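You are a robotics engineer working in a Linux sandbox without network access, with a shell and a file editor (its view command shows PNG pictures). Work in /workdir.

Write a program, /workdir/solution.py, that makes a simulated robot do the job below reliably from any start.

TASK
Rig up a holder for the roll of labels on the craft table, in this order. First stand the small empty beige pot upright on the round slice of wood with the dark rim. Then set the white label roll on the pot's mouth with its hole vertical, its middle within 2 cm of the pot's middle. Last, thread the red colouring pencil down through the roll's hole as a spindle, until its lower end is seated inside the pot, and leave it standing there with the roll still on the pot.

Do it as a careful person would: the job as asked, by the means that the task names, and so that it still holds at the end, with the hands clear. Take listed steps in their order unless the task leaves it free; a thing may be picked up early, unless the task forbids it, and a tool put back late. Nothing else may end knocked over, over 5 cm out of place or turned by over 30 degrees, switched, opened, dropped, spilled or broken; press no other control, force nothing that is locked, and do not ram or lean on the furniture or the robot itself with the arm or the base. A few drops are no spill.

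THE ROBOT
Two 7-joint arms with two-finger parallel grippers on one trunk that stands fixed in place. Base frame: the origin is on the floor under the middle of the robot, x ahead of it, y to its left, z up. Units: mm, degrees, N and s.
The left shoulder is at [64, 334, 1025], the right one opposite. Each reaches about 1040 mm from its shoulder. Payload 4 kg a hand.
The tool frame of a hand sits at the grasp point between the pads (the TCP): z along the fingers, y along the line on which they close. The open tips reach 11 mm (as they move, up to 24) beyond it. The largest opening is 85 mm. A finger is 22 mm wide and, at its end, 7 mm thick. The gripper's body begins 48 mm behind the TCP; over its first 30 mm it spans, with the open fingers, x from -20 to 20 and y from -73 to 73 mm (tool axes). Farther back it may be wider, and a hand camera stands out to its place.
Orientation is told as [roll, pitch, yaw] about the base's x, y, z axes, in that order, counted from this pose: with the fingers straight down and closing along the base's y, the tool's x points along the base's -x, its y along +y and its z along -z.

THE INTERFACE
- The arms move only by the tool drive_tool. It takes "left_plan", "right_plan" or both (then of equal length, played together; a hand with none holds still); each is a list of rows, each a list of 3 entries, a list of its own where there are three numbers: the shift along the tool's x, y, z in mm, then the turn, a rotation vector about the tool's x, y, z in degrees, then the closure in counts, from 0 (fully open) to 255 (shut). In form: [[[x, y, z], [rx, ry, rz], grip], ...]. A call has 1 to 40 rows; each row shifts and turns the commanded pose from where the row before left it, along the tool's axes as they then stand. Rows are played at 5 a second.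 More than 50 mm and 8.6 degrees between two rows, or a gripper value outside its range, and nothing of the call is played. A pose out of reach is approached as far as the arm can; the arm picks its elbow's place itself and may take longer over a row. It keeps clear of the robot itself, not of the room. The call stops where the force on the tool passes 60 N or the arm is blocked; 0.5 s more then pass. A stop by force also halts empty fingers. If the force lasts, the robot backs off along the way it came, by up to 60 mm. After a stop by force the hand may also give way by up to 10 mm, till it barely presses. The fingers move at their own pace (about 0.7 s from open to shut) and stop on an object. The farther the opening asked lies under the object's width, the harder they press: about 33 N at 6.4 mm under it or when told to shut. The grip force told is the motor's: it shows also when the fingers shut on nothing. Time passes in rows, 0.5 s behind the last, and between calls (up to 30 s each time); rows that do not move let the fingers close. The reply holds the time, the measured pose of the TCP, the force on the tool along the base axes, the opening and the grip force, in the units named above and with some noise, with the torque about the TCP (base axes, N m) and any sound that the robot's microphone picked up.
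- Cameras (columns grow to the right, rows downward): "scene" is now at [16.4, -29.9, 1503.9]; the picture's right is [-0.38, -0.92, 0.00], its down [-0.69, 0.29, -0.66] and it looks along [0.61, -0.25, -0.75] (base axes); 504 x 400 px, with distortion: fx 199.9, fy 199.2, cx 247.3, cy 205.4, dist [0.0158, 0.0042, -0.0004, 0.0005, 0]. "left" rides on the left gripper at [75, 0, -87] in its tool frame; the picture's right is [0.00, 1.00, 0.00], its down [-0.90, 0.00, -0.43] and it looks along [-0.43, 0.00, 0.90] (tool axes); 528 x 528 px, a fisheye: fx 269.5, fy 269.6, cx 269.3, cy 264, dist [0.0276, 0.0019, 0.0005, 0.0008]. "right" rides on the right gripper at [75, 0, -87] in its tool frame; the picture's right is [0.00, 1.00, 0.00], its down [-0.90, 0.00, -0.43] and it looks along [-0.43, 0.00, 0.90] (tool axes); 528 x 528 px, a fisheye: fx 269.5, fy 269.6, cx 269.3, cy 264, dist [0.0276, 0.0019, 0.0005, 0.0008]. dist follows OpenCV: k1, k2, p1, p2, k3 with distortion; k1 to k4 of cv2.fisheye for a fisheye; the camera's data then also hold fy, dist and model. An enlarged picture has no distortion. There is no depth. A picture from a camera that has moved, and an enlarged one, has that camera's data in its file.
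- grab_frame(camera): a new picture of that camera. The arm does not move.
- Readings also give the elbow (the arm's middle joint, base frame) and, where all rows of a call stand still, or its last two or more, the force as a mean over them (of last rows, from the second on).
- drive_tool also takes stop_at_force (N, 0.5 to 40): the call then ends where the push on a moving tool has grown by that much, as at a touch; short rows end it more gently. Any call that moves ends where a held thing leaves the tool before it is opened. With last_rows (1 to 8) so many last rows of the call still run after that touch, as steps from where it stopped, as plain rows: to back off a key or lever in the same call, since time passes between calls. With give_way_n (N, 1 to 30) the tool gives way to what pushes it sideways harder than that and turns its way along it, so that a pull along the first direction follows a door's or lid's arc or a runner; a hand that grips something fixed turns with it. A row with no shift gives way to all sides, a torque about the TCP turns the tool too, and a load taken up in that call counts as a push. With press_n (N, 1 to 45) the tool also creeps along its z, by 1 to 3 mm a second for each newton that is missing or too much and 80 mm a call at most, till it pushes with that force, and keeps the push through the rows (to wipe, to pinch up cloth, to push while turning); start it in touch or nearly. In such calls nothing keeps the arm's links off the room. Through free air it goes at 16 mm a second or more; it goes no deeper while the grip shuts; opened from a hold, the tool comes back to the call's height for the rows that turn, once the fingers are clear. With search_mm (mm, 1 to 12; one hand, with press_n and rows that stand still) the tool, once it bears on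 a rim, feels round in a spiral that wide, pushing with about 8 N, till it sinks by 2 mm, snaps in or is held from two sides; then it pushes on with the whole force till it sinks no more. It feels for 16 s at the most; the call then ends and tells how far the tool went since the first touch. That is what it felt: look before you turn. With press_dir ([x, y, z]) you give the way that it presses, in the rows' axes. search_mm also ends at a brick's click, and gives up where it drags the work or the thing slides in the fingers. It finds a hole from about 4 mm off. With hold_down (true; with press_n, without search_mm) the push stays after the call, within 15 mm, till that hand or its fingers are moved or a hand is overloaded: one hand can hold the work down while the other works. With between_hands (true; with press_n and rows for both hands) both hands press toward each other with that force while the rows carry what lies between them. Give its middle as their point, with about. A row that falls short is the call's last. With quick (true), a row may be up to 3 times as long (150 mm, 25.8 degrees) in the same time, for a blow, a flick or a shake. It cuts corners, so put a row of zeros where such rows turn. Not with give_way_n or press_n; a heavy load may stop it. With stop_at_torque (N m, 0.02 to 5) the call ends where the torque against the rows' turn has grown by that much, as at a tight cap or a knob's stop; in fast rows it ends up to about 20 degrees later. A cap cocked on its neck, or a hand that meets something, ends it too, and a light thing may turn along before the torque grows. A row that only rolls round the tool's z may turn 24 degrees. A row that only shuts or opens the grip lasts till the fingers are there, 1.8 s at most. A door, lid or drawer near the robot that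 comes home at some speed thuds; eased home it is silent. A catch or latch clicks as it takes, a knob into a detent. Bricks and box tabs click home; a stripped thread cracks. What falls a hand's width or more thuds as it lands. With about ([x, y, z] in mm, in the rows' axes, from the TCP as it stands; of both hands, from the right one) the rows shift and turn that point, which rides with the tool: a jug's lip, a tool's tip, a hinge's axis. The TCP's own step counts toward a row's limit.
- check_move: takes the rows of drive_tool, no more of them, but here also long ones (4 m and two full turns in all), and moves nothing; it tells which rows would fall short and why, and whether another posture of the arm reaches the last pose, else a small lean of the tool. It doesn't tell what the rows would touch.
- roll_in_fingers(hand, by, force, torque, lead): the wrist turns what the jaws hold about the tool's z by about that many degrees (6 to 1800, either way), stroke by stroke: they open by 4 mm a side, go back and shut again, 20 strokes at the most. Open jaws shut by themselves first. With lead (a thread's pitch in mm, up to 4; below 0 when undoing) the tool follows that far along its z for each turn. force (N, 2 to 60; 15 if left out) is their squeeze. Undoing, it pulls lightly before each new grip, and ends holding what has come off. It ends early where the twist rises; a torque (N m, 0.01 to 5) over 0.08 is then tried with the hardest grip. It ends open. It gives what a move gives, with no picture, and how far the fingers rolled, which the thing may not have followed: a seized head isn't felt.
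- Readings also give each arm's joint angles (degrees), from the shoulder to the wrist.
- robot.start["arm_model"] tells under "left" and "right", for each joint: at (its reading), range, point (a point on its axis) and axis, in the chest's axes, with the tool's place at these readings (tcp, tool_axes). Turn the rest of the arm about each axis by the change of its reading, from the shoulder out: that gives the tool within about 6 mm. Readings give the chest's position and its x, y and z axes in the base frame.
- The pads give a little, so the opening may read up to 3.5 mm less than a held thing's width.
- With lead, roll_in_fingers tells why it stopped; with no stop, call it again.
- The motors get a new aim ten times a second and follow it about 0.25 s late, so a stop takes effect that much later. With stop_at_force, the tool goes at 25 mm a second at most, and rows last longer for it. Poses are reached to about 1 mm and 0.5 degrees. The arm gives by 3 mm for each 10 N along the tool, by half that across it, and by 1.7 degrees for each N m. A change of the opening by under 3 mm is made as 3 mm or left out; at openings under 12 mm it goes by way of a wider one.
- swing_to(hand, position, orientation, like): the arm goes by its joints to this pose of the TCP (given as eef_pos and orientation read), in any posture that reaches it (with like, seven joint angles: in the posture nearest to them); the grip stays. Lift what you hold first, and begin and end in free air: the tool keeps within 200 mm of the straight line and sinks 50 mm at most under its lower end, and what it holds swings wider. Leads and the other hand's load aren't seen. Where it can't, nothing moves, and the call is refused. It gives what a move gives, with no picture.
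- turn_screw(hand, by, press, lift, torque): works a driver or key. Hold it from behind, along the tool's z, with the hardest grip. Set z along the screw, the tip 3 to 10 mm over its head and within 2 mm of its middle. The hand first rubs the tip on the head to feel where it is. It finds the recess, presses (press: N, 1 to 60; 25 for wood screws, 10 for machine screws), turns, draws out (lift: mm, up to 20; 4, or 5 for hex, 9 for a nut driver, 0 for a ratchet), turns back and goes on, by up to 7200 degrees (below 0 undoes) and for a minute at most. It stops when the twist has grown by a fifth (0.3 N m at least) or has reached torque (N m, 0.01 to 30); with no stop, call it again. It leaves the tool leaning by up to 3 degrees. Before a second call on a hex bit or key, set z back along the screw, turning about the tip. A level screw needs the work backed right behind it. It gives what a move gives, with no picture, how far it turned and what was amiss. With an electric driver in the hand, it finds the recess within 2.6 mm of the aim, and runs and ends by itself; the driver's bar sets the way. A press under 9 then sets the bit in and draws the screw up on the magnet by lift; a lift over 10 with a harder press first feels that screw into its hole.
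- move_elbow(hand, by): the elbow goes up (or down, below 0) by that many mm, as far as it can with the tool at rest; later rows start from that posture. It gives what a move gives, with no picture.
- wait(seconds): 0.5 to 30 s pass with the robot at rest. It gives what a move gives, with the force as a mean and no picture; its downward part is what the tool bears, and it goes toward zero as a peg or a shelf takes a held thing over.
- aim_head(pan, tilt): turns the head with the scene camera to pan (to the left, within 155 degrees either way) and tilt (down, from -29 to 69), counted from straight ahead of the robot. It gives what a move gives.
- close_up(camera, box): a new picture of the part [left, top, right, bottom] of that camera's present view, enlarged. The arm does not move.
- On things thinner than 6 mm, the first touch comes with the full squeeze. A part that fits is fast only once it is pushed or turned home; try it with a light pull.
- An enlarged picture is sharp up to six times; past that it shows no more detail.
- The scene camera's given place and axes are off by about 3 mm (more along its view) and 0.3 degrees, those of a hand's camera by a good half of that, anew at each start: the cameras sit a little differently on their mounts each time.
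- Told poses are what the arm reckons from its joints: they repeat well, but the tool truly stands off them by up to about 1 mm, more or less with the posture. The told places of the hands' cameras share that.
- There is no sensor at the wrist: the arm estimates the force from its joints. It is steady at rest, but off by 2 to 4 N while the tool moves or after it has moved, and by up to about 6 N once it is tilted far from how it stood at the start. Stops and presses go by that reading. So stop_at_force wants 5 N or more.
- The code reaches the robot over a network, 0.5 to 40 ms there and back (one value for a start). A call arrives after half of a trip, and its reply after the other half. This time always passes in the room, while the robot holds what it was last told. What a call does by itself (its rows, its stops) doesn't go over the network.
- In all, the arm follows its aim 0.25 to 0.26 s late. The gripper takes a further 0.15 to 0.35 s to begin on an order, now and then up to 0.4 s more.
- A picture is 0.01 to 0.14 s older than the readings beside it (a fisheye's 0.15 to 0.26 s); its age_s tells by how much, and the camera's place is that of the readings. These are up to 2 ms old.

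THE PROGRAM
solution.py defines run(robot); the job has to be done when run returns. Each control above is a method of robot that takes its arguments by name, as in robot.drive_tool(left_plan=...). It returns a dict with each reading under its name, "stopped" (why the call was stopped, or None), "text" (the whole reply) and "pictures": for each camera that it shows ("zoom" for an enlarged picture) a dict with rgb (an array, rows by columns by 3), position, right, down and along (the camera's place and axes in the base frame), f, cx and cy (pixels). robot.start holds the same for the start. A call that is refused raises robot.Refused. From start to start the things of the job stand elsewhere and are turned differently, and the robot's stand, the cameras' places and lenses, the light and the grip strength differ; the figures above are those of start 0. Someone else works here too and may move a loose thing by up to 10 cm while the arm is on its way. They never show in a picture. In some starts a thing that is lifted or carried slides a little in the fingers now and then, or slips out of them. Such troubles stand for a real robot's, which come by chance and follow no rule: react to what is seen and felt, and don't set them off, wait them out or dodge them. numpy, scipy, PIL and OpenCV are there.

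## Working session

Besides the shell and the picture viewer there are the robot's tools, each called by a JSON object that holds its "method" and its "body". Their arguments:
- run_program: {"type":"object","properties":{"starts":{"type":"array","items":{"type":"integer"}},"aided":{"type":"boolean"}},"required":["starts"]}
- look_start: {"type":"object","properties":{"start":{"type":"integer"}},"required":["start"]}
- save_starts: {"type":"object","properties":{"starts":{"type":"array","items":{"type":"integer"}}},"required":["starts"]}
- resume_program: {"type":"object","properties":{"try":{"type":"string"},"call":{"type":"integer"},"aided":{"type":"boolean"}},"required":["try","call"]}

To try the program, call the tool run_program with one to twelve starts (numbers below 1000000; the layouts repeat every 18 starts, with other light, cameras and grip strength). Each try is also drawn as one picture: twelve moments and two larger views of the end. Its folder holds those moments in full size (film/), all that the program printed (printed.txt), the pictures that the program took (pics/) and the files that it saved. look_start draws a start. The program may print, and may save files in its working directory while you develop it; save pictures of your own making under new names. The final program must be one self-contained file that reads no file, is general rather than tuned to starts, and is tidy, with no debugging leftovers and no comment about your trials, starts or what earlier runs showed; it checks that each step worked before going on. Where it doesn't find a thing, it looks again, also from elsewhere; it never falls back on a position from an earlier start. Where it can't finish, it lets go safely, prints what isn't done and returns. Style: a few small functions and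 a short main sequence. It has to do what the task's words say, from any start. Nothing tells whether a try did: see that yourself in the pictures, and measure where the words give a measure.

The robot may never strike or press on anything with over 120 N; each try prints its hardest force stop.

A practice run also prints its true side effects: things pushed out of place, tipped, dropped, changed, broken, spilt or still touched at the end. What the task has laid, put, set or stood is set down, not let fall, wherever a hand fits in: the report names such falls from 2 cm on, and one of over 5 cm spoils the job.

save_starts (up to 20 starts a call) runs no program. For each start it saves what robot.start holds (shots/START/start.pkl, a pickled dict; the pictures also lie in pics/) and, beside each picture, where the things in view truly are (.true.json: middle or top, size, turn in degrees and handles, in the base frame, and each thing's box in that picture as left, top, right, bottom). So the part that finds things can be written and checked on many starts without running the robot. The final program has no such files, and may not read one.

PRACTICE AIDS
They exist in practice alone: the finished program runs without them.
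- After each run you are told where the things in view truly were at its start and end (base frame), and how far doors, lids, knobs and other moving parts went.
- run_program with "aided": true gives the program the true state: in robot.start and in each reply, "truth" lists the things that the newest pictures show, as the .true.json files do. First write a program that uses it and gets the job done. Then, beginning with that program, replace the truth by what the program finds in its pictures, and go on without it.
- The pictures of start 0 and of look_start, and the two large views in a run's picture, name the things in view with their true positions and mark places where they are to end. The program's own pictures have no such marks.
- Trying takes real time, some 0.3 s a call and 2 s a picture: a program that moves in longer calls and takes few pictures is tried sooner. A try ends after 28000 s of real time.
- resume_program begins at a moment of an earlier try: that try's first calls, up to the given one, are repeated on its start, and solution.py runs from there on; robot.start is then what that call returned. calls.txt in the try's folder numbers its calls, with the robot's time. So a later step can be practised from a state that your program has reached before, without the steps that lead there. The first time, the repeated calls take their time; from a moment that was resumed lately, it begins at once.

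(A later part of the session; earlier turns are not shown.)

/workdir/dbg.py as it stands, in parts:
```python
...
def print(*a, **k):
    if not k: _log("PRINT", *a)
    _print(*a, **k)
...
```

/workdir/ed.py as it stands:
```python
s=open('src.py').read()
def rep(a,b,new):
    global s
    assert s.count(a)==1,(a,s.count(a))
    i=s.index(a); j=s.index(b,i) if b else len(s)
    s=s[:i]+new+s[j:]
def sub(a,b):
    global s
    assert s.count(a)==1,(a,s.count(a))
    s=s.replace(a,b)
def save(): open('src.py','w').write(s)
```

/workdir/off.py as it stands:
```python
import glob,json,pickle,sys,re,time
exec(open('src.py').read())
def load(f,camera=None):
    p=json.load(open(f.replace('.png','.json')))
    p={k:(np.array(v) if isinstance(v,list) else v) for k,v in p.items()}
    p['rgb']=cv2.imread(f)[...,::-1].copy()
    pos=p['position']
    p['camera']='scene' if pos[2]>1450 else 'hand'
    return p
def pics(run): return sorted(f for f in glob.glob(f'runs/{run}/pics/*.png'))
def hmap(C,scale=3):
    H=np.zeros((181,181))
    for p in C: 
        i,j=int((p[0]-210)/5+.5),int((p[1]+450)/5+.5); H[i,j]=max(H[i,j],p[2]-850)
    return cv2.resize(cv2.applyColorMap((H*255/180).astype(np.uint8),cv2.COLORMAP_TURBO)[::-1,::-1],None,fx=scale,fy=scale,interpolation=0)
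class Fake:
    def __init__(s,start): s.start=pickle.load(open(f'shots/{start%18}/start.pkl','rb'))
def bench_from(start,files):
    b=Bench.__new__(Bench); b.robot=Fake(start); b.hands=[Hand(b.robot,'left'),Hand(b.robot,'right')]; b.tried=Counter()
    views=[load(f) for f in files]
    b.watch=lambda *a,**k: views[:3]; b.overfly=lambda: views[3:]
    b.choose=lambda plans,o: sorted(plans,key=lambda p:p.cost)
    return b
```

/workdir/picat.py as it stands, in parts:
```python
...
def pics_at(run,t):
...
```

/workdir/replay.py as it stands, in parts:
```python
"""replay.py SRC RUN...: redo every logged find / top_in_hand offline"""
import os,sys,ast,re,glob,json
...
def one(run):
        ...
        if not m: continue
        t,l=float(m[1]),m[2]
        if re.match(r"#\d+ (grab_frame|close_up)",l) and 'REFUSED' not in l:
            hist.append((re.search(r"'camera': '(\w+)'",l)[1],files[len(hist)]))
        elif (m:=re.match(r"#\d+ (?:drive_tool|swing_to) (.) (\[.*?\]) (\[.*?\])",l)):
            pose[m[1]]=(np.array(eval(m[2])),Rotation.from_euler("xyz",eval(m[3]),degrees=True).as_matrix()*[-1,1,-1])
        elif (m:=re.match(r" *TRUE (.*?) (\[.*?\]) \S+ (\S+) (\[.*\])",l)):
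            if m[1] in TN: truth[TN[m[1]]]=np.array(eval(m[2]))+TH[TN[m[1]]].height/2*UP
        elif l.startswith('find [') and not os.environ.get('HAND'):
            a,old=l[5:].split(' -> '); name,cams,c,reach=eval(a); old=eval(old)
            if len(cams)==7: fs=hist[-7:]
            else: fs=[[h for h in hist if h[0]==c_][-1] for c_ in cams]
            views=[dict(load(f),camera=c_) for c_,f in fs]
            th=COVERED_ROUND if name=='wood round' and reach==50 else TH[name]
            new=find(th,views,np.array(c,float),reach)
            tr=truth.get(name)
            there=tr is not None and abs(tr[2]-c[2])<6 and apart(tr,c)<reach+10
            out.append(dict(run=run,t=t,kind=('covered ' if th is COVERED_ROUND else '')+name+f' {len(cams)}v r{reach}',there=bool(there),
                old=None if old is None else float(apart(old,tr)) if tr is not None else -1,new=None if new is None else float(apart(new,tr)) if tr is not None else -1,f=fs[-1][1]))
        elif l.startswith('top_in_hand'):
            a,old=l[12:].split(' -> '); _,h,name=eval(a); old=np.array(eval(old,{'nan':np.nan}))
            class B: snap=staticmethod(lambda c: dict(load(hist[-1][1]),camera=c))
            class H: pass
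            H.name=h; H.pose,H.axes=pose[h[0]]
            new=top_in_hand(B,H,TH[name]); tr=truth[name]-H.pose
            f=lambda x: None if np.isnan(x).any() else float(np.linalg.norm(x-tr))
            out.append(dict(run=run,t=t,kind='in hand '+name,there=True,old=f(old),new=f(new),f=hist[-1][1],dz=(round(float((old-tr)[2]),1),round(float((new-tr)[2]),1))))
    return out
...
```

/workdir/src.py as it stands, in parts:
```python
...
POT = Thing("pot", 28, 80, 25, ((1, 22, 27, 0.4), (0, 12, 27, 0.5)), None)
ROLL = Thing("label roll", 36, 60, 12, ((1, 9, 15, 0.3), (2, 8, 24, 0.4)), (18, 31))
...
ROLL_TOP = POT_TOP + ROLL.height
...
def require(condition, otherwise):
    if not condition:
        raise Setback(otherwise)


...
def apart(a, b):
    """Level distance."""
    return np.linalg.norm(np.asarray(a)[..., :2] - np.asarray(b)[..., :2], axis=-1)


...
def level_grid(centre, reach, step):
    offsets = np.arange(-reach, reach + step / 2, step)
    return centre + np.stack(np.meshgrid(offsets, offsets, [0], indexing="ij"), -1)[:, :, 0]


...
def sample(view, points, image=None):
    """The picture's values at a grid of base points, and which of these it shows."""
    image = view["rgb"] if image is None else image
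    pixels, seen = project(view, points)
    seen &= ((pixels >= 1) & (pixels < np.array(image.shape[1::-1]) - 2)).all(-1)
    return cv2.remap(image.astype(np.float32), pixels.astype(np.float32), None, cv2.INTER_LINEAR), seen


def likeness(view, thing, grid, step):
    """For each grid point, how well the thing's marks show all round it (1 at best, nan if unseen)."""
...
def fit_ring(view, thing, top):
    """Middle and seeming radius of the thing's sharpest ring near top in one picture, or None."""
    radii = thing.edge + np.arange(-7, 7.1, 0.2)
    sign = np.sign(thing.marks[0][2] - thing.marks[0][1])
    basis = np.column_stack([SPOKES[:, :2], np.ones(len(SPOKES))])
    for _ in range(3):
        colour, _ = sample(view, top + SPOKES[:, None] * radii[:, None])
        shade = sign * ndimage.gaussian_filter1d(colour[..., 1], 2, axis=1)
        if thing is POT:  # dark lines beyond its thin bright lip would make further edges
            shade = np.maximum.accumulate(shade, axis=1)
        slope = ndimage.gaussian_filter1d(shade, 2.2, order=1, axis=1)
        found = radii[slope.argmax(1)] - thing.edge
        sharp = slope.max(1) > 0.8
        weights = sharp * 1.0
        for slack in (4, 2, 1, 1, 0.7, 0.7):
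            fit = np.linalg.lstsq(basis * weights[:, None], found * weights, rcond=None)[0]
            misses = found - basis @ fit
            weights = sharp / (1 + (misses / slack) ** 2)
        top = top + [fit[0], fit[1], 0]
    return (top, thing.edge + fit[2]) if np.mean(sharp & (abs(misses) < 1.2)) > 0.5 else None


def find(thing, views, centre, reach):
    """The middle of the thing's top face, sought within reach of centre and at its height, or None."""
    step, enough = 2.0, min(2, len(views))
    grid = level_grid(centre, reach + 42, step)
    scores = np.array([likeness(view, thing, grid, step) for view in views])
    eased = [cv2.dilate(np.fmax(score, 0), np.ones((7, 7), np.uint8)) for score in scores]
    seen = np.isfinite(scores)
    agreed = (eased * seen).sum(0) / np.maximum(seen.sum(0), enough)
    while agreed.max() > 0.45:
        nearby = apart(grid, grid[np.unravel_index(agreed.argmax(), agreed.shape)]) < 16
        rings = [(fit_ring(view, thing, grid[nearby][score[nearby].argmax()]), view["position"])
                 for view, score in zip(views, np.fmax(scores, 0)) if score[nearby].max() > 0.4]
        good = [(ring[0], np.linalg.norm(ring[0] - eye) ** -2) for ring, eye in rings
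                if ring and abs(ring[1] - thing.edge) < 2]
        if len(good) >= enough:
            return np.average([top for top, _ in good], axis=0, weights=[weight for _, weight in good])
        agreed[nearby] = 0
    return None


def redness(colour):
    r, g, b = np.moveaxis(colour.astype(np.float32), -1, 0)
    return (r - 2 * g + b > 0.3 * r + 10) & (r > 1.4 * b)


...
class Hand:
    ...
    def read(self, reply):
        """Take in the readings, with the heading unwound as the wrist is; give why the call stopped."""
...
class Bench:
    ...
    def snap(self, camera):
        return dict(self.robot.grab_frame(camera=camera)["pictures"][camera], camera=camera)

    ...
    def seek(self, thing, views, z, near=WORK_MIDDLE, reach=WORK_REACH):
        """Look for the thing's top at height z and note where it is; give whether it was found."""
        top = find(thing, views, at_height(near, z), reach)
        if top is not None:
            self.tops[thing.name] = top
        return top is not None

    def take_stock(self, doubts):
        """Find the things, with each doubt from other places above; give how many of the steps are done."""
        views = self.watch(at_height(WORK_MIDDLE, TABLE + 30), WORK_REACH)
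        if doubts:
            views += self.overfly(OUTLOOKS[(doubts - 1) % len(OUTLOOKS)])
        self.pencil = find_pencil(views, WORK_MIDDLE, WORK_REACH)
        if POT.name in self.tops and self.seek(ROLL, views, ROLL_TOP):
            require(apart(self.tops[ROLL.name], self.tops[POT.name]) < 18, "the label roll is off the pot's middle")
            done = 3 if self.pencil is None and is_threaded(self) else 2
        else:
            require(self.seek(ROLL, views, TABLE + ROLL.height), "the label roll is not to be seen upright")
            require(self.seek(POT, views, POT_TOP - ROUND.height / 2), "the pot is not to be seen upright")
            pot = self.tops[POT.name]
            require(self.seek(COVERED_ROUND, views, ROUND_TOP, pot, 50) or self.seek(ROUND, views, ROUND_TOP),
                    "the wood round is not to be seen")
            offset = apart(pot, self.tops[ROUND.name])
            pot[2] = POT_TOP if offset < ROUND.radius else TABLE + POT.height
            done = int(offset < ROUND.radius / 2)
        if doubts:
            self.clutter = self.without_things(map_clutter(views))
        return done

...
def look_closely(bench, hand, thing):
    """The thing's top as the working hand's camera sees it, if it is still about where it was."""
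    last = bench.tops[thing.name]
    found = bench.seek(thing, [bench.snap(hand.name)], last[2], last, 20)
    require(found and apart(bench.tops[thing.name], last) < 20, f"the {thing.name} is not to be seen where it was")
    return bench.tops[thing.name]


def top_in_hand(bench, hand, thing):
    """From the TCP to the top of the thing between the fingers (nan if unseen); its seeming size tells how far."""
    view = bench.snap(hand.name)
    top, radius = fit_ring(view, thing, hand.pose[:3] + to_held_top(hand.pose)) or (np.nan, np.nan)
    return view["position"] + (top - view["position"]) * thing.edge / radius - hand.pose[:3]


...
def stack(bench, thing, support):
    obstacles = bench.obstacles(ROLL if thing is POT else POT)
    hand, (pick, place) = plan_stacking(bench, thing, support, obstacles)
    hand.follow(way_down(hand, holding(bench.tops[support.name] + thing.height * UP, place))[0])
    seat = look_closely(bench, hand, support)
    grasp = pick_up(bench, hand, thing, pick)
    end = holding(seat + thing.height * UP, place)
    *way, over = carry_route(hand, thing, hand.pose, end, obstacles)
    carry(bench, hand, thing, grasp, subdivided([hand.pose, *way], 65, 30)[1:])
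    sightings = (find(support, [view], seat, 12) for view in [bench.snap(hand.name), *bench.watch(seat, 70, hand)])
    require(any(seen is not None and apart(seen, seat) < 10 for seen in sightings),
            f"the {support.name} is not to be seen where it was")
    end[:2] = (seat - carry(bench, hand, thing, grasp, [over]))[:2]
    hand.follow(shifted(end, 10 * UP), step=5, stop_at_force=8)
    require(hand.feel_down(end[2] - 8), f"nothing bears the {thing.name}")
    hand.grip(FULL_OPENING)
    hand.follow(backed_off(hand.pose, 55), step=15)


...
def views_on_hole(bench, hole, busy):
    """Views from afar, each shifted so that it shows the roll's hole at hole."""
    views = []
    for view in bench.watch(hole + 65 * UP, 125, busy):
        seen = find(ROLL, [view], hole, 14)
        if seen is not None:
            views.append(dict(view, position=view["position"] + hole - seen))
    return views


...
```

View /workdir/pics/a.png

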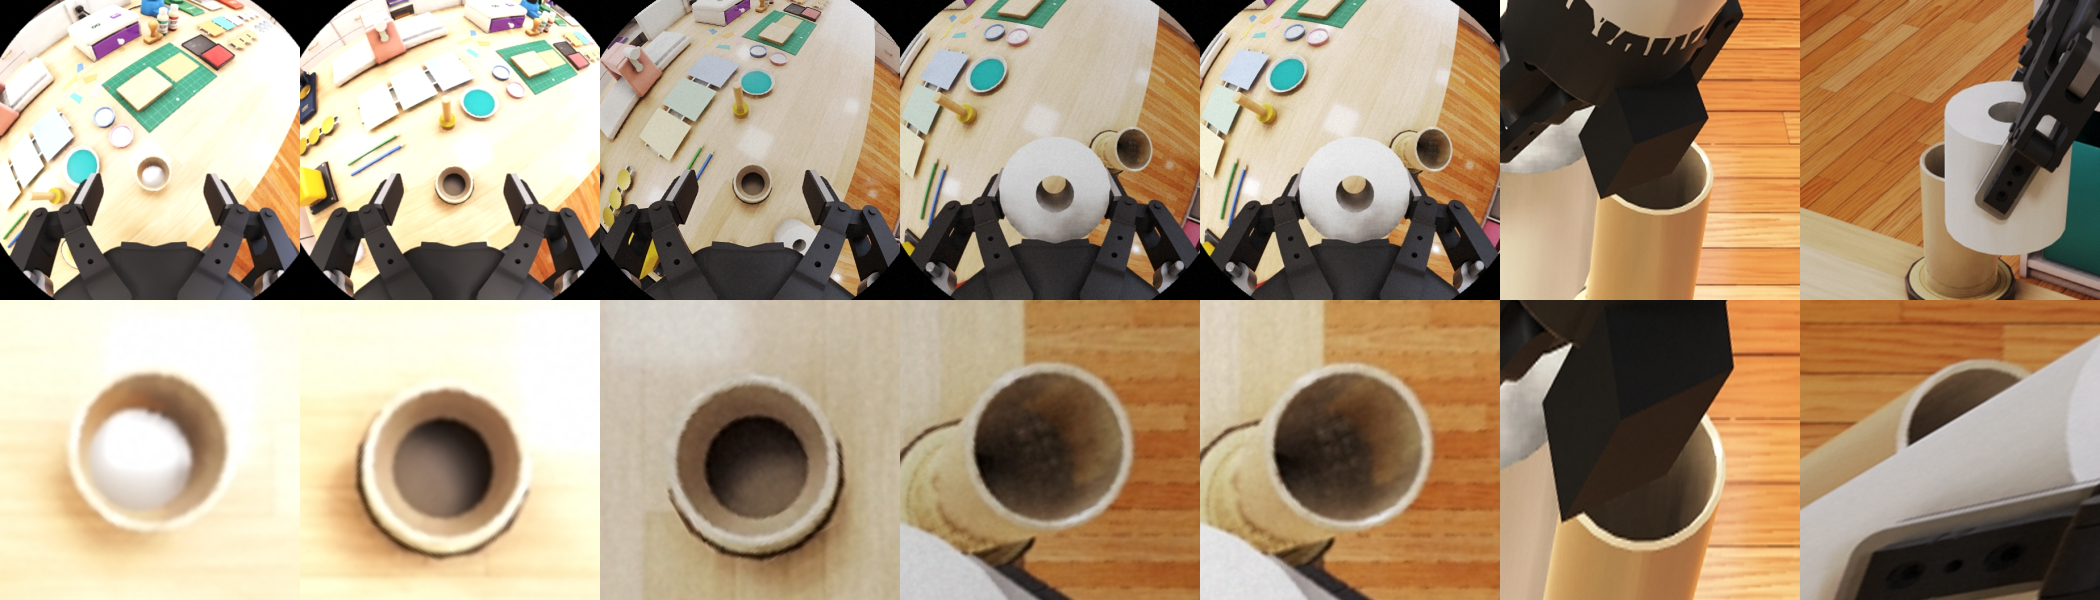

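```bash
cd /workdir && cp src.py src_b012.py && python - <<'E'
exec(open('ed.py').read())
sub("radii = thing.edge + np.arange(-7, 7.1, 0.2)","radii = thing.edge + np.arange(-5, 5.1, 0.2)")
rep("def find(thing, views","def redness",'''def ring_middle(view, thing, top):
    """The middle of that ring if it has the thing's size, or None."""
    ring = fit_ring(view, thing, top)
    return ring[0] if ring and abs(ring[1] - thing.edge) < 2 else None


def find(thing, views, centre, reach):
    """The middle of the thing's top face, sought within reach of centre and at its height, or None."""
    step = 2.0
    grid = level_grid(centre, reach + 42, step)
    scores = np.array([likeness(view, thing, grid, step) for view in views])
    eased = [cv2.dilate(np.fmax(score, 0), np.ones((7, 7), np.uint8)) for score in scores]
    seen = np.isfinite(scores)
    agreed = (eased * seen).sum(0) / np.maximum(seen.sum(0), 2)
    while agreed.max() > 0.45:
        nearby = apart(grid, grid[np.unravel_index(agreed.argmax(), agreed.shape)]) < 16
        rings = [(ring_middle(view, thing, grid[nearby][score[nearby].argmax()]), view["position"])
                 for view, score in zip(views, np.fmax(scores, 0)) if score[nearby].max() > 0.4]
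        good = [(top, np.linalg.norm(top - eye) ** -2) for top, eye in rings if top is not None]
        if len(good) >= 2:
            return np.average([top for top, _ in good], axis=0, weights=[weight for _, weight in good])
        agreed[nearby] = 0
    return None


def find_again(thing, view, top):
    """The middle of the thing's top face if one view shows it about where it was, or None."""
    rings = [ring_middle(view, thing, start) for start in level_grid(top, 10, 5).reshape(-1, 3)]
    rings = [ring for ring in rings if ring is not None]
    return np.median(rings, axis=0) if rings else None


''')
rep("""    last = bench.tops[thing.name]
    found""","def top_in_hand",'''    top = find_again(thing, bench.snap(hand.name), bench.tops[thing.name])
    require(top is not None, f"the {thing.name} is not to be seen where it was")
    bench.tops[thing.name] = top
    return top


''')
sub("sightings = (find(support, [view], seat, 12) for view","sightings = (find_again(support, view, seat) for view")
sub("seen = find(ROLL, [view], hole, 14)","seen = find_again(ROLL, view, hole)")
sub("self.seek(ROLL, views, ROLL_TOP):","self.seek(ROLL, views, ROLL_TOP, self.tops[POT.name], 50):")
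save()
s=open('replay.py').read()
s=s.replace("new=find(th,views,np.array(c,float),reach)","new=find(th,views,np.array(c,float),reach) if len(views)>1 else find_again(th,views[0],np.array(c,float))")
s=s.replace("elif l.startswith('find [') and not os.environ.get('HAND'):","elif l.startswith('find [') and not os.environ.get('HAND') and (os.environ.get('ALL') or \"'left', 'right'\" not in l):")
s=s.replace("tr=truth.get(name)\n","tr=truth.get(name)\n            if not truth: tr=np.array(c if old is None else old,float)\n")
s=s.replace("tr=truth[name]-H.pose","tr=truth[name]-H.pose if truth else old")
s=s.replace("a,old=l[12:].split(' -> ');","if run<'011': continue\n            a,old=l[12:].split(' -> ');")
open('replay.py','w').write(s)
E
time python replay.py src.py $(ls runs | grep "^01[01]"); python replay.py src.py $(ls runs | grep "^012")
```

```text
in hand label roll               old 101/101 mean 2.6 max  6.0 false 0/0 | new 101/101 mean 2.6 max  6.2 false 0/0
in hand pot                      old  76/ 76 mean 3.3 max  8.7 false 0/0 | new  76/ 76 mean 2.5 max  7.5 false 0/0
label roll 1v r14                old  43/ 52 mean 3.7 max 10.4 false 0/0 | new  44/ 52 mean 3.8 max 10.4 false 0/0
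label roll 1v r20                old  64/ 64 mean 1.7 max  3.2 false 0/1 | new  64/ 64 mean 1.7 max  3.2 false 0/1
pot 1v r12                       old  21/ 31 mean 2.4 max  6.0 false 0/0 | new  26/ 31 mean 2.3 max  6.0 false 0/0
pot 1v r20                       old  68/ 71 mean 1.8 max  3.6 false 0/4 | new  71/ 71 mean 1.8 max  3.5 false 0/4
wood round 1v r12                old  20/ 38 mean 4.4 max  9.0 false 0/0 | new  25/ 38 mean 4.0 max  9.0 false 0/0
wood round 1v r20                old  25/ 25 mean 1.8 max  2.9 false 0/0 | new  25/ 25 mean 1.8 max  2.9 false 0/0
010_start1 151.6 wood round 1v r12 None 3.2  074_right.png
010_start1 202.2 pot 1v r12 None 1.0  110_left.png
010_start12 69.0 pot 1v r20 None 1.5  035_left.png
010_start13 75.4 wood round 1v r12 None 1.1  043_left.png
010_start13 124.6 pot 1v r12 None 0.8  081_left.png
011_start11 72.4 wood round 1v r12 None 3.6  049_right.png
011_start14 130.9 in hand label roll 5.8 6.2 (-5.4, -5.8) 091_left.png
011_start15 138.5 wood round 1v r12 None 1.9  079_left.png
011_start16 132.2 pot 1v r12 None 1.0  094_right.png
011_start17 158.6 in hand label roll 5.5 5.6 (-5.2, -5.2) 094_right.png
011_start17 161.6 in hand label roll 5.7 5.9 (-5.5, -5.7) 097_right.png
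011_start17 163.2 in hand label roll 5.8 6.0 (-5.4, -5.6) 100_right.png
011_start4 190.2 label roll 1v r14 None 9.6  137_zoom.png
011_start6 68.5 in hand pot 7.4 7.5 (-6.7, -6.8) 038_left.png
011_start6 71.4 in hand pot 1.3 7.1 (-1.1, -6.5) 041_left.png
011_start6 72.8 in hand pot 1.6 7.4 (-1.4, -6.7) 043_left.png
011_start6 74.2 in hand pot 1.8 7.3 (-1.0, -6.6) 046_left.png
011_start6 75.2 in hand pot 7.3 7.3 (-6.8, -6.7) 048_left.png
011_start6 77.5 in hand pot 7.1 7.0 (-6.4, -6.3) 053_left.png
011_start6 108.3 pot 1v r20 None 1.7  072_left.png
011_start7 76.6 wood round 1v r12 None 2.2  050_left.png
011_start7 109.6 pot 1v r20 None 1.9  072_right.png
011_start8 122.5 pot 1v r12 None 2.0  089_left.png
011_start8 122.5 pot 1v r12 None 5.1  090_zoom.png
in hand pot [ 1.30657895 -0.33947368] [3.27359192 2.28369962]
in hand label roll [-0.96435644 -0.96435644] [2.0399274  2.06386085]
in hand label roll               old  98/ 98 mean 0.0 max  0.0 false 0/0 | new  97/ 98 mean 0.2 max  0.5 false 0/0
in hand pot                      old  77/ 78 mean 0.0 max  0.0 false 0/0 | new  77/ 78 mean nan max  0.7 false 0/0
label roll 1v r14                old  31/ 36 mean 0.0 max  0.0 false 0/0 | new  31/ 36 mean 0.0 max  0.1 false 0/0
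label roll 1v r20                old  48/ 51 mean 0.0 max  0.0 false 0/0 | new  49/ 51 mean 0.3 max 10.4 false 0/0
pot 1v r12                       old  12/ 20 mean 0.0 max  0.0 false 0/0 | new  16/ 20 mean 0.6 max  6.4 false 0/0
pot 1v r20                       old  48/ 55 mean 0.0 max  0.0 false 0/0 | new  52/ 55 mean 0.2 max  4.5 false 0/0
wood round 1v r12                old  13/ 23 mean 0.0 max  0.0 false 0/0 | new  15/ 23 mean 0.1 max  1.0 false 0/0
wood round 1v r20                old  18/ 18 mean 0.0 max  0.0 false 0/0 | new  18/ 18 mean 0.0 max  0.1 false 0/0
012_start19 69.0 pot 1v r20 None 1.1  032_left.png
012_start19 144.9 wood round 1v r12 None 0.6  080_right.png
012_start19 176.7 pot 1v r20 None 4.5  102_left.png
012_start20 167.5 pot 1v r20 None 3.7  101_right.png
012_start20 239.0 pot 1v r12 None 0.7  142_left.png
012_start25 60.4 pot 1v r20 None 0.7  034_left.png
012_start26 121.5 pot 1v r12 None 0.7  089_left.png
012_start28 137.6 in hand pot 0.0 None (0.0, nan) 072_left.png
012_start28 261.1 in hand label roll 0.0 None (0.0, nan) 150_left.png
012_start29 73.2 wood round 1v r12 None 1.0  050_right.png
012_start29 108.8 label roll 1v r20 None 10.4  077_right.png
012_start29 183.8 pot 1v r12 None 1.2  126_right.png
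012_start29 183.8 pot 1v r12 None 6.4  127_zoom.png
012_start30 139.6 in hand pot None nan (nan, nan) 083_right.png
in hand pot [ 0.         -0.03947368] [0.         0.14874824]
in hand label roll [ 0.         -0.04226804] [0.         0.17982526]
real	0m8.117s
user	0m15.205s
sys	0m0.196s
```

```bash
cd /workdir && cat > elb.py <<'E'
import re,glob,sys,numpy as np
for f in sorted(sum([glob.glob(f'runs/{p}/log.txt') for p in sys.argv[1:]],[])):
    rows=[]
    for l in open(f):
        m=re.match(r"\[ *([\d.]+)\] #(\d+) (drive_tool|swing_to) (.) (\[.*?\]) (\[.*?\]) q (\[.*?\])",l)
        if m:
            s=1 if m[4]=='l' else -1; q=np.radians(eval(m[7])); az=-s*q[0]
            e=np.array([64,334*s,1025])+420.8*np.array([np.sin(q[1])*np.cos(az),np.sin(q[1])*np.sin(az),np.cos(q[1])])
            rows.append((e[2].round(),m[1],m[3][:5],m[4],e.round().astype(int).tolist(),eval(m[5]),eval(m[6])[1],eval(m[7])))
    for h in 'lr':
        r=min(r for r in rows if r[3]==h)
        if r[0]<1260: print(f.split('/')[1],*r[1:])
E
python elb.py '011*' '012*'; python - <<'E'
import json,glob
seen={}
for f in glob.glob('/workdir/shots/*/pics/*scene*.true.json')+glob.glob('/workdir/shots/*/*.true.json')+glob.glob('/workdir/shots/*/pics/*.true.json'):
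    d=json.load(open(f)); d=d if isinstance(d,list) else d.get('things',d)
    for t in d:
        z=t.get('foot_top_z',[0,0])[1]
        if z>960: seen.setdefault(t['name'],set()).add((z,tuple(t['centre'][:2])))
for k,v in seen.items(): print(k,sorted(v)[-6:])
E
```

```text
011_start10 140.6 drive l [464, 219, 1091] [946.1, -87.2, 918.7] 59.8 [16, 81, -58, 27, 82, 28, -29]
011_start10 68.8 drive r [421, -328, 1248] [871.1, -116.2, 975.8] 39.9 [1, 58, -40, 49, 47, 44, -22]
011_start11 196.7 drive l [281, 24, 1209] [798.5, -157.9, 1024.8] 90.0 [55, 64, 43, 79, 1, -46, -38]
011_start14 73.5 drive r [466, -313, 1148] [972.3, -123.6, 919.8] 49.6 [3, 73, -45, 31, 59, 36, -21]
011_start16 72.5 drive r [462, -327, 1162] [958.7, -121.7, 919.2] 50.0 [1, 71, -46, 39, 65, 34, -28]
011_start17 245.0 drive l [347, 79, 1203] [898.7, -65.3, 1025.1] 88.3 [42, 65, 38, 67, 3, -37, -36]
011_start17 78.3 drive r [444, -274, 1196] [910.8, -78.0, 938.4] 39.9 [9, 66, -31, 32, 36, 46, -12]
011_start18 270.4 drive r [273, -696, 981] [657.7, -227.1, 1024.6] 89.9 [-60, 96, -95, 104, 31, 14, 64]
011_start4 74.0 drive r [470, -313, 1134] [975.8, -65.8, 919.6] 59.8 [3, 75, -48, 41, 88, 24, -46]
011_start5 177.5 drive l [370, 143, 1242] [509.9, -131.5, 888.5] -0.2 [32, 59, -40, 49, 34, 81, 19]
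011_start5 74.4 drive r [461, -313, 1162] [938.7, -72.7, 920.6] 49.8 [3, 71, -52, 42, 73, 35, -32]
011_start6 68.5 drive l [444, 274, 1196] [923.3, 40.1, 919.3] 50.0 [9, 66, -32, 44, 51, 28, -27]
011_start6 231.2 drive r [420, -197, 1203] [652.6, 3.8, 886.1] -0.3 [21, 65, -36, 34, 32, 87, 2]
011_start8 117.1 drive l [448, 287, 1189] [637.6, -157.3, 900.6] 39.9 [7, 67, -58, 58, 26, 47, 45]
012_start19 296.1 drive l [417, 328, 1254] [684.4, 191.1, 884.4] 0.0 [1, 57, -31, 51, 26, 78, -31]
012_start19 244.2 drive r [382, -135, 1216] [648.1, 277.1, 899.8] 40.1 [32, 63, -40, 53, 57, 37, -31]
012_start20 111.0 drive l [452, 293, 1183] [654.1, -152.3, 956.0] 39.9 [6, 68, -71, 51, 38, 57, 38]
012_start20 69.0 drive r [435, -321, 1223] [802.7, 17.2, 920.6] 40.3 [2, 62, -48, 58, 46, 36, -5]
012_start21 129.1 drive l [452, 237, 1155] [907.3, -55.1, 920.3] 50.3 [14, 72, -43, 35, 60, 34, -25]
012_start21 59.6 drive r [433, -249, 1209] [864.8, 12.8, 976.6] 40.1 [13, 64, -41, 34, 46, 50, -16]
012_start22 70.5 drive r [468, -306, 1141] [975.9, -64.8, 920.1] 60.0 [4, 74, -47, 41, 87, 23, -47]
012_start23 233.3 drive l [376, 146, 1235] [507.3, -130.5, 883.9] 0.0 [31, 60, -42, 50, 36, 80, 17]
012_start23 70.3 drive r [464, -320, 1155] [937.7, -74.8, 918.8] 50.2 [2, 72, -53, 43, 76, 35, -33]
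012_start24 66.3 drive l [444, 274, 1196] [924.7, 41.2, 920.6] 50.2 [9, 66, -31, 44, 50, 27, -26]
012_start24 161.5 drive r [415, -192, 1209] [651.8, 4.8, 908.7] -0.2 [22, 64, -35, 31, 31, 90, 4]
012_start26 115.6 drive l [448, 287, 1189] [636.5, -156.7, 900.0] 39.6 [7, 67, -58, 58, 26, 46, 44]
012_start27 70.9 drive r [451, -314, 1189] [903.6, -100.4, 920.8] 40.0 [3, 67, -47, 40, 57, 45, -22]
012_start28 134.1 drive l [447, 260, 1183] [886.9, -43.7, 919.2] 50.2 [11, 68, -42, 46, 66, 30, -34]
012_start28 211.0 drive r [438, -314, 1216] [886.4, -46.7, 920.3] 49.9 [3, 63, -41, 57, 73, 27, -44]
012_start29 351.9 drive l [275, 20, 1209] [798.3, -154.7, 1023.0] 89.4 [56, 64, 44, 79, 2, -46, -40]
012_start30 277.6 drive l [412, 454, 1229] [675.9, 251.2, 890.2] -10.0 [-19, 61, -68, 71, 64, 76, 120]
pencil sharpener [(985.0, (390.0, 70.0)), (985.0, (390.0, 120.0)), (985.0, (390.0, 170.0)), (985.0, (440.0, 120.0)), (985.0, (440.0, 170.0))]
```

```bash
cd /workdir && python - <<'E'
import json,glob
seen={}
for f in glob.glob('/workdir/shots/**/*.true.json',recursive=True):
    d=json.load(open(f)); d=d if isinstance(d,list) else d.get('things',d)
    for t in d:
        if t['name'] not in seen or f.startswith('/workdir/shots/3/'): seen[t['name']]=(f.split('/')[3],{k:v for k,v in t.items() if k in('centre','size','foot_top_z','top')})
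for k,v in seen.items(): print(k,v)
E
grep -A14 "#12[0-9] swing" runs/012_start21/log.txt | cut -c1-200 | head -8; grep "plans\|plan_thr" runs/012_start21/log.txt | tail -4 | cut -c1-200; ls runs/012_start21/film; grep -h "top_in_hand" runs/012_start28/log.txt | grep "137.6\|261.1\|136\|25[89]"; grep -A12 "108.8. PRINT" runs/012_start29/log.txt | head -1;  grep "find \['label roll'" runs/012_start29/log.txt | cut -c1-40,90-200 | head -12
```

```text
stir stick pot ('3', {'centre': [875.0, 16.0, 900.0], 'size': [56.0, 55.0, 80.0], 'foot_top_z': [860.0, 940.0]})
wood round ('3', {'centre': [667.0, -43.0, 864.0], 'size': [80.0, 78.0, 8.0], 'foot_top_z': [860.0, 868.0]})
label roll ('3', {'centre': [430.0, 14.0, 890.0], 'size': [72.0, 72.0, 60.0], 'foot_top_z': [860.0, 920.0]})
colouring pencil ('3', {'centre': [589.0, 153.0, 863.0], 'size': [158.0, 7.0, 7.0], 'foot_top_z': [860.0, 867.0]})
pencil sharpener crank ('3', {'centre': [323.0, 170.0, 954.0]})
pencil sharpener ('3', {'centre': [390.0, 170.0, 922.0], 'size': [110.0, 110.0, 125.0], 'foot_top_z': [860.0, 985.0]})
gold foil seal ('3', {'centre': [480.0, 320.0, 874.0], 'size': [52.0, 52.0, 1.0], 'foot_top_z': [874.0, 875.0]})
foil seal rack ('3', {'centre': [420.0, 320.0, 867.0], 'size': [190.0, 30.0, 14.0], 'foot_top_z': [860.0, 874.0]})
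seal embosser lever ('8', {'centre': [440.0, 515.0, 993.0]})
greeting card ('8', {'centre': [687.0, 235.0, 874.0], 'size': [90.0, 120.0, 1.0], 'foot_top_z': [874.0, 875.0]})
seal embosser ('8', {'centre': [440.0, 470.0, 888.0], 'size': [85.0, 220.0, 56.0], 'foot_top_z': [860.0, 916.0]})
roller embosser crank ('8', {'centre': [780.0, 356.0, 995.0]})
foam dauber ('2', {'centre': [770.0, 100.0, 910.0], 'size': [36.0, 36.0, 100.0], 'foot_top_z': [860.0, 960.0]})
[ 215.9] #123 swing_to l [666.9, -39.9, 1149.6] [-0.1, 34.8, 148.8] q [13, 37, -43, 54, 34, 63, -17] F [0.4, 1.9, -0.3] w 85.2 0.0   
[ 215.9] #124 check_move left every row is in reach
[ 215.9] plan_threading ['.', [[747.4, 56.4, 863.5], [607.1, 40.5, 863.5]]] -> ['left', [0, [734.4, 54.9, 885.3, 6.5, 12.0], -45]]
[ 217.3] #125 drive_tool l [667.4, -40.1, 1093.1] [0.0, 35.3, 148.4] q [11, 37, -41, 64, 35, 53, -20] F [0.3, 0.5, 1.7] w 85.2 0.0   
[ 217.3] #126 grab_frame {'camera': 'left'}
[ 217.3] find ['label roll', ['left'], [668.5, -40.8, 1008.0], 20] -> [667.3, -42.0, 1008.0]
[ 220.1] #127 drive_tool l [706.5, 66.1, 1059.7] [-0.1, 17.0, -173.4] q [19, 50, -29, 33, 33, 87, -40] F [-0.1, -0.7, 0.8] w 85.2 0.1   
[ 220.1] #128 grab_frame {'camera': 'left'}
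[ 208.2] plans [[0.68, 'l', (0, 12)], [0.94, 'l', (1, -10)], [0.94, 'r', (1, -10)], [1.24, 'l', (1, -20)]]
[ 215.9] plan_threading ['.', [[747.4, 56.4, 863.5], [607.1, 40.5, 863.5]]] -> ['left', [0, [734.4, 54.9, 885.3, 6.5, 12.0], -45]]
[ 320.8] plans [[0.51, 'l', (0, 6)], [0.66, 'l', (0, 12)], [0.89, 'r', (1, 0)], [0.92, 'l', (1, -10)]]
[ 329.5] plan_threading ['.', [[738.6, 59.4, 863.5], [598.4, 42.4, 863.5]]] -> ['left', [0, [728.1, 58.1, 884.5, 6.9, 6.0], 30]]
00_0s.png
01_16s.png
02_44s.png
03_76s.png
04_105s.png
05_132s.png
06_159s.png
07_188s.png
08_230s.png
09_293s.png
10_347s.png
11_394s.png
[ 137.6] top_in_hand ['.', 'left', 'pot'] -> [3.3, -1.7, -5.1]
[ 261.1] top_in_hand ['.', 'left', 'label roll'] -> [-0.3, -0.1, -7.1]
[ 108.8] PRINT Setback: the label roll is not to be seen where it was
[  46.7] find ['label roll', ['scene', ', [660.0, 0.0, 920.0], 450] -> [545.8, 46.2, 920.0]
[  93.3] find ['label roll', ['scene', 'ne
[  93.3] find ['label roll', ['scene', '4.2, 45.8, 920.0]
[ 107.0] find ['label roll', ['right'], 
[ 108.8] find ['label roll', ['right'], 
[ 151.9] find ['label roll', ['scene', ', [660.0, 0.0, 1008.0], 450] -> None
[ 151.9] find ['label roll', ['scene', ', [660.0, 0.0, 920.0], 450] -> [608.8, 46.8, 920.0]
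[ 167.4] find ['label roll', ['right'], 
[ 169.0] find ['label roll', ['right'], 
[ 246.5] find ['label roll', ['scene', ', [660.0, 0.0, 1008.0], 450] -> None
[ 246.5] find ['label roll', ['scene', ', [660.0, 0.0, 920.0], 450] -> [609.2, 44.7, 920.0]
[ 261.6] find ['label roll', ['left'], [
```

```bash
cd /workdir && for r in 012_start21 011_start18 012_start20 012_start22 012_start26 012_start30; do echo $r; grep -B2 -A14 "#[0-9]* drive_tool.* w 6\.[5-9] .*" runs/$r/log.txt | grep "drive_tool.* w [67]\.[0-9] " | tail -7 | sed 's/drive_tool//; s/ F .*//' ; done
```

```text
012_start21
[ 346.9] #181  l [695.3, 73.2, 947.6] [-0.1, 5.9, -172.7] q [16, 57, -28, 37, 27, 85, -40]
[ 349.0] #182  l [686.3, 77.5, 1060.0] [0.0, 13.8, -172.8] q [18, 48, -26, 36, 28, 88, -40]
[ 351.2] #183  l [683.5, 9.7, 1149.3] [-0.1, 35.2, 178.5] q [24, 36, -26, 51, 39, 70, -46]
[ 354.9] #184  l [643.6, -42.4, 1183.5] [179.0, 84.3, -2.6] q [52, 34, 0, 101, 124, 68, -144]
[ 360.7] #187  l [643.3, -42.5, 1150.4] [178.9, 84.3, -2.7] q [53, 37, 1, 103, 125, 71, -148]
[ 368.6] #188  l [643.3, -42.0, 1033.0] [179.0, 84.3, -2.6] q [54, 51, 1, 105, 128, 80, -162]
[ 372.0] #189  l [643.2, -41.8, 1023.3] [178.9, 84.2, -2.7] q [53, 52, 1, 105, 128, 81, -163]
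011_start18
[ 244.7] #137  r [660.0, -58.3, 943.1] [-0.1, 0.1, -168.6] q [13, 60, -42, 37, 36, 91, -26]
[ 247.0] #138  r [642.4, -66.0, 1059.7] [0.3, 5.4, -168.6] q [14, 50, -44, 34, 36, 98, -26]
[ 250.1] #139  r [663.6, -140.8, 1149.2] [0.0, 35.3, -124.2] q [-26, 42, -72, 61, 26, 68, 25]
[ 253.2] #140  r [658.2, -227.5, 1186.1] [148.6, 89.7, 25.0] q [-59, 78, -104, 98, 22, 18, 53]
[ 259.0] #143  r [657.9, -227.7, 1154.2] [146.8, 89.7, 23.2] q [-60, 82, -102, 100, 24, 17, 55]
[ 266.9] #144  r [657.9, -227.3, 1035.2] [-92.6, 89.9, 143.7] q [-60, 95, -95, 104, 30, 14, 63]
[ 270.4] #145  r [657.7, -227.1, 1024.6] [-91.9, 89.9, 144.5] q [-60, 96, -95, 104, 31, 14, 64]
012_start20
[ 287.1] #147  l [422.5, -129.7, 942.7] [0.2, 0.3, 48.1] q [27, 55, -62, 62, 47, 86, 53]
[ 289.5] #148  l [421.5, -130.0, 1060.1] [-0.1, 0.0, 48.1] q [33, 50, -63, 44, 45, 102, 59]
[ 296.2] #149  l [523.4, -67.6, 1149.9] [-0.1, 35.1, 179.8] q [35, 28, -35, 65, 49, 78, -70]
[ 299.4] #150  l [623.0, -3.6, 1185.8] [-34.1, 90.0, 146.5] q [42, 28, -15, 105, 118, 70, -135]
[ 305.2] #153  l [623.4, -3.0, 1153.8] [-28.3, 90.0, 152.3] q [42, 31, -15, 107, 121, 73, -140]
[ 313.2] #154  l [623.5, -2.8, 1036.2] [-28.7, 90.0, 151.9] q [44, 46, -14, 111, 127, 83, -155]
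[ 316.9] #155  l [623.2, -3.0, 1025.0] [-29.3, 90.0, 151.4] q [44, 47, -13, 111, 127, 84, -156]
012_start22
[ 177.6] #112  r [669.5, -73.3, 1059.6] [0.2, 19.6, 143.6] q [27, 47, -15, 37, 30, 91, -71]
[ 180.5] #113  r [762.1, -134.4, 1150.3] [-0.1, 35.1, -171.8] q [6, 38, -30, 48, 30, 65, -22]
[ 185.2] #114  r [802.8, -219.4, 1179.0] [-179.6, 78.0, 9.1] q [48, 54, 66, 106, 1, -64, -50]
[ 186.3] #117  r [801.9, -219.6, 1181.7] [178.9, 81.5, 7.5] q [48, 50, 67, 106, 6, -60, -50]
[ 192.1] #120  r [801.9, -219.4, 1148.8] [178.9, 81.5, 7.5] q [47, 54, 65, 107, 3, -63, -50]
[ 200.0] #121  r [802.2, -219.6, 1032.5] [-177.9, 81.4, 10.7] q [44, 69, 58, 108, -10, -73, -49]
[ 202.9] #122  r [802.0, -219.6, 1023.5] [178.7, 81.5, 7.3] q [44, 70, 58, 108, -11, -74, -49]
012_start26
[ 245.9] #141  r [487.0, -10.5, 1059.6] [0.1, -4.8, -165.6] q [20, 39, -36, 54, 19, 96, -35]
[ 248.9] #142  r [618.1, -62.1, 1151.2] [0.4, 35.2, -162.9] q [7, 21, -35, 75, 28, 55, -28]
[ 252.8] #143  r [734.5, -124.8, 1189.4] [-0.9, 80.1, -164.0] q [36, 20, 26, 106, 15, -26, -22]
[ 253.9] #146  r [734.5, -124.7, 1191.0] [0.2, 79.0, -163.0] q [36, 20, 26, 105, 16, -23, -22]
[ 259.8] #149  r [734.2, -124.1, 1157.8] [0.2, 78.9, -162.9] q [36, 23, 26, 108, 14, -29, -21]
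[ 267.8] #150  r [734.7, -123.5, 1039.9] [0.2, 78.9, -162.9] q [36, 37, 27, 115, 8, -49, -20]
[ 271.3] #151  r [734.4, -123.8, 1029.4] [0.2, 78.9, -162.9] q [35, 38, 26, 115, 7, -51, -20]
012_start30
[ 284.3] #141  l [675.6, 251.1, 944.1] [0.0, -10.1, 14.8] q [-18, 57, -70, 66, 61, 82, 123]
[ 286.5] #142  l [676.3, 251.7, 1060.0] [0.0, -10.1, 14.8] q [-13, 52, -72, 50, 57, 96, 132]
[ 294.8] #143  l [631.1, 144.9, 1149.9] [0.1, 35.0, -177.8] q [-5, 24, -49, 76, 44, 64, -50]
[ 297.7] #144  l [585.9, 40.0, 1174.9] [0.2, 79.9, -177.4] q [31, 21, -29, 110, 107, 67, -126]
[ 303.3] #147  l [586.1, 41.3, 1143.8] [0.2, 79.8, -177.4] q [32, 24, -29, 113, 110, 70, -132]
[ 310.9] #148  l [585.6, 41.0, 1032.2] [0.2, 79.8, -177.4] q [35, 38, -26, 119, 120, 80, -150]
[ 313.4] #149  l [585.9, 40.8, 1025.2] [0.2, 79.8, -177.4] q [35, 39, -26, 119, 120, 81, -151]
```

```bash
cd /workdir && cat > t_a.py <<'E'
exec(open('off.py').read()); from picat import pics_at
f=pics_at('012_start29',108.8)[0]; v=load(f); c=np.array([546.4,49,920.])
for s in level_grid(c,10,5).reshape(-1,3):
    r=fit_ring(v,ROLL,s)
    if r: print(s,r)
a=cv2.resize(sample(v,level_grid(c,50,100/499))[0].astype(np.uint8)[::-1,::-1],(500,500))
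ims=[a]
fs=[f for f in pics('012_start21') if '/000_' not in f]
for f in (fs[0],fs[2],fs[6]):
    v=load(f)
    g=np.stack(np.meshgrid([390.],np.linspace(750,350,500),np.linspace(1200,800,500),indexing='ij'),-1)[0].transpose(1,0,2)
    im=sample(dict(v,camera='scene'),g)[0].astype(np.uint8).copy()
    for z in (860,1000,1050,1100,1150): y=int((1200-z)/400*499); cv2.line(im,(0,y),(30,y),(0,255,0)); cv2.putText(im,str(z),(32,y),0,.4,(0,255,0))
    ims.append(im)
cv2.imwrite('pics/a.png',np.hstack(ims)[...,::-1])
E
python t_a.py
```

```text
[546.4  39.  920. ] (array([550.64274019,  37.17748317, 920.        ]), np.float64(10.587194968162686))
[551.4  39.  920. ] (array([551.44188782,  37.2963051 , 920.        ]), np.float64(10.590004137159124))
[556.4  44.  920. ] (array([555.66741006,  43.2080628 , 920.        ]), np.float64(11.98234959149197))
[556.4  49.  920. ] (array([557.73413225,  51.52525441, 920.        ]), np.float64(10.135503243082443))
[556.4  54.  920. ] (array([557.8750604 ,  51.44499367, 920.        ]), np.float64(10.125345852232389))
[556.4  59.  920. ] (array([558.73695705,  60.30708686, 920.        ]), np.float64(10.141065032187282))
```

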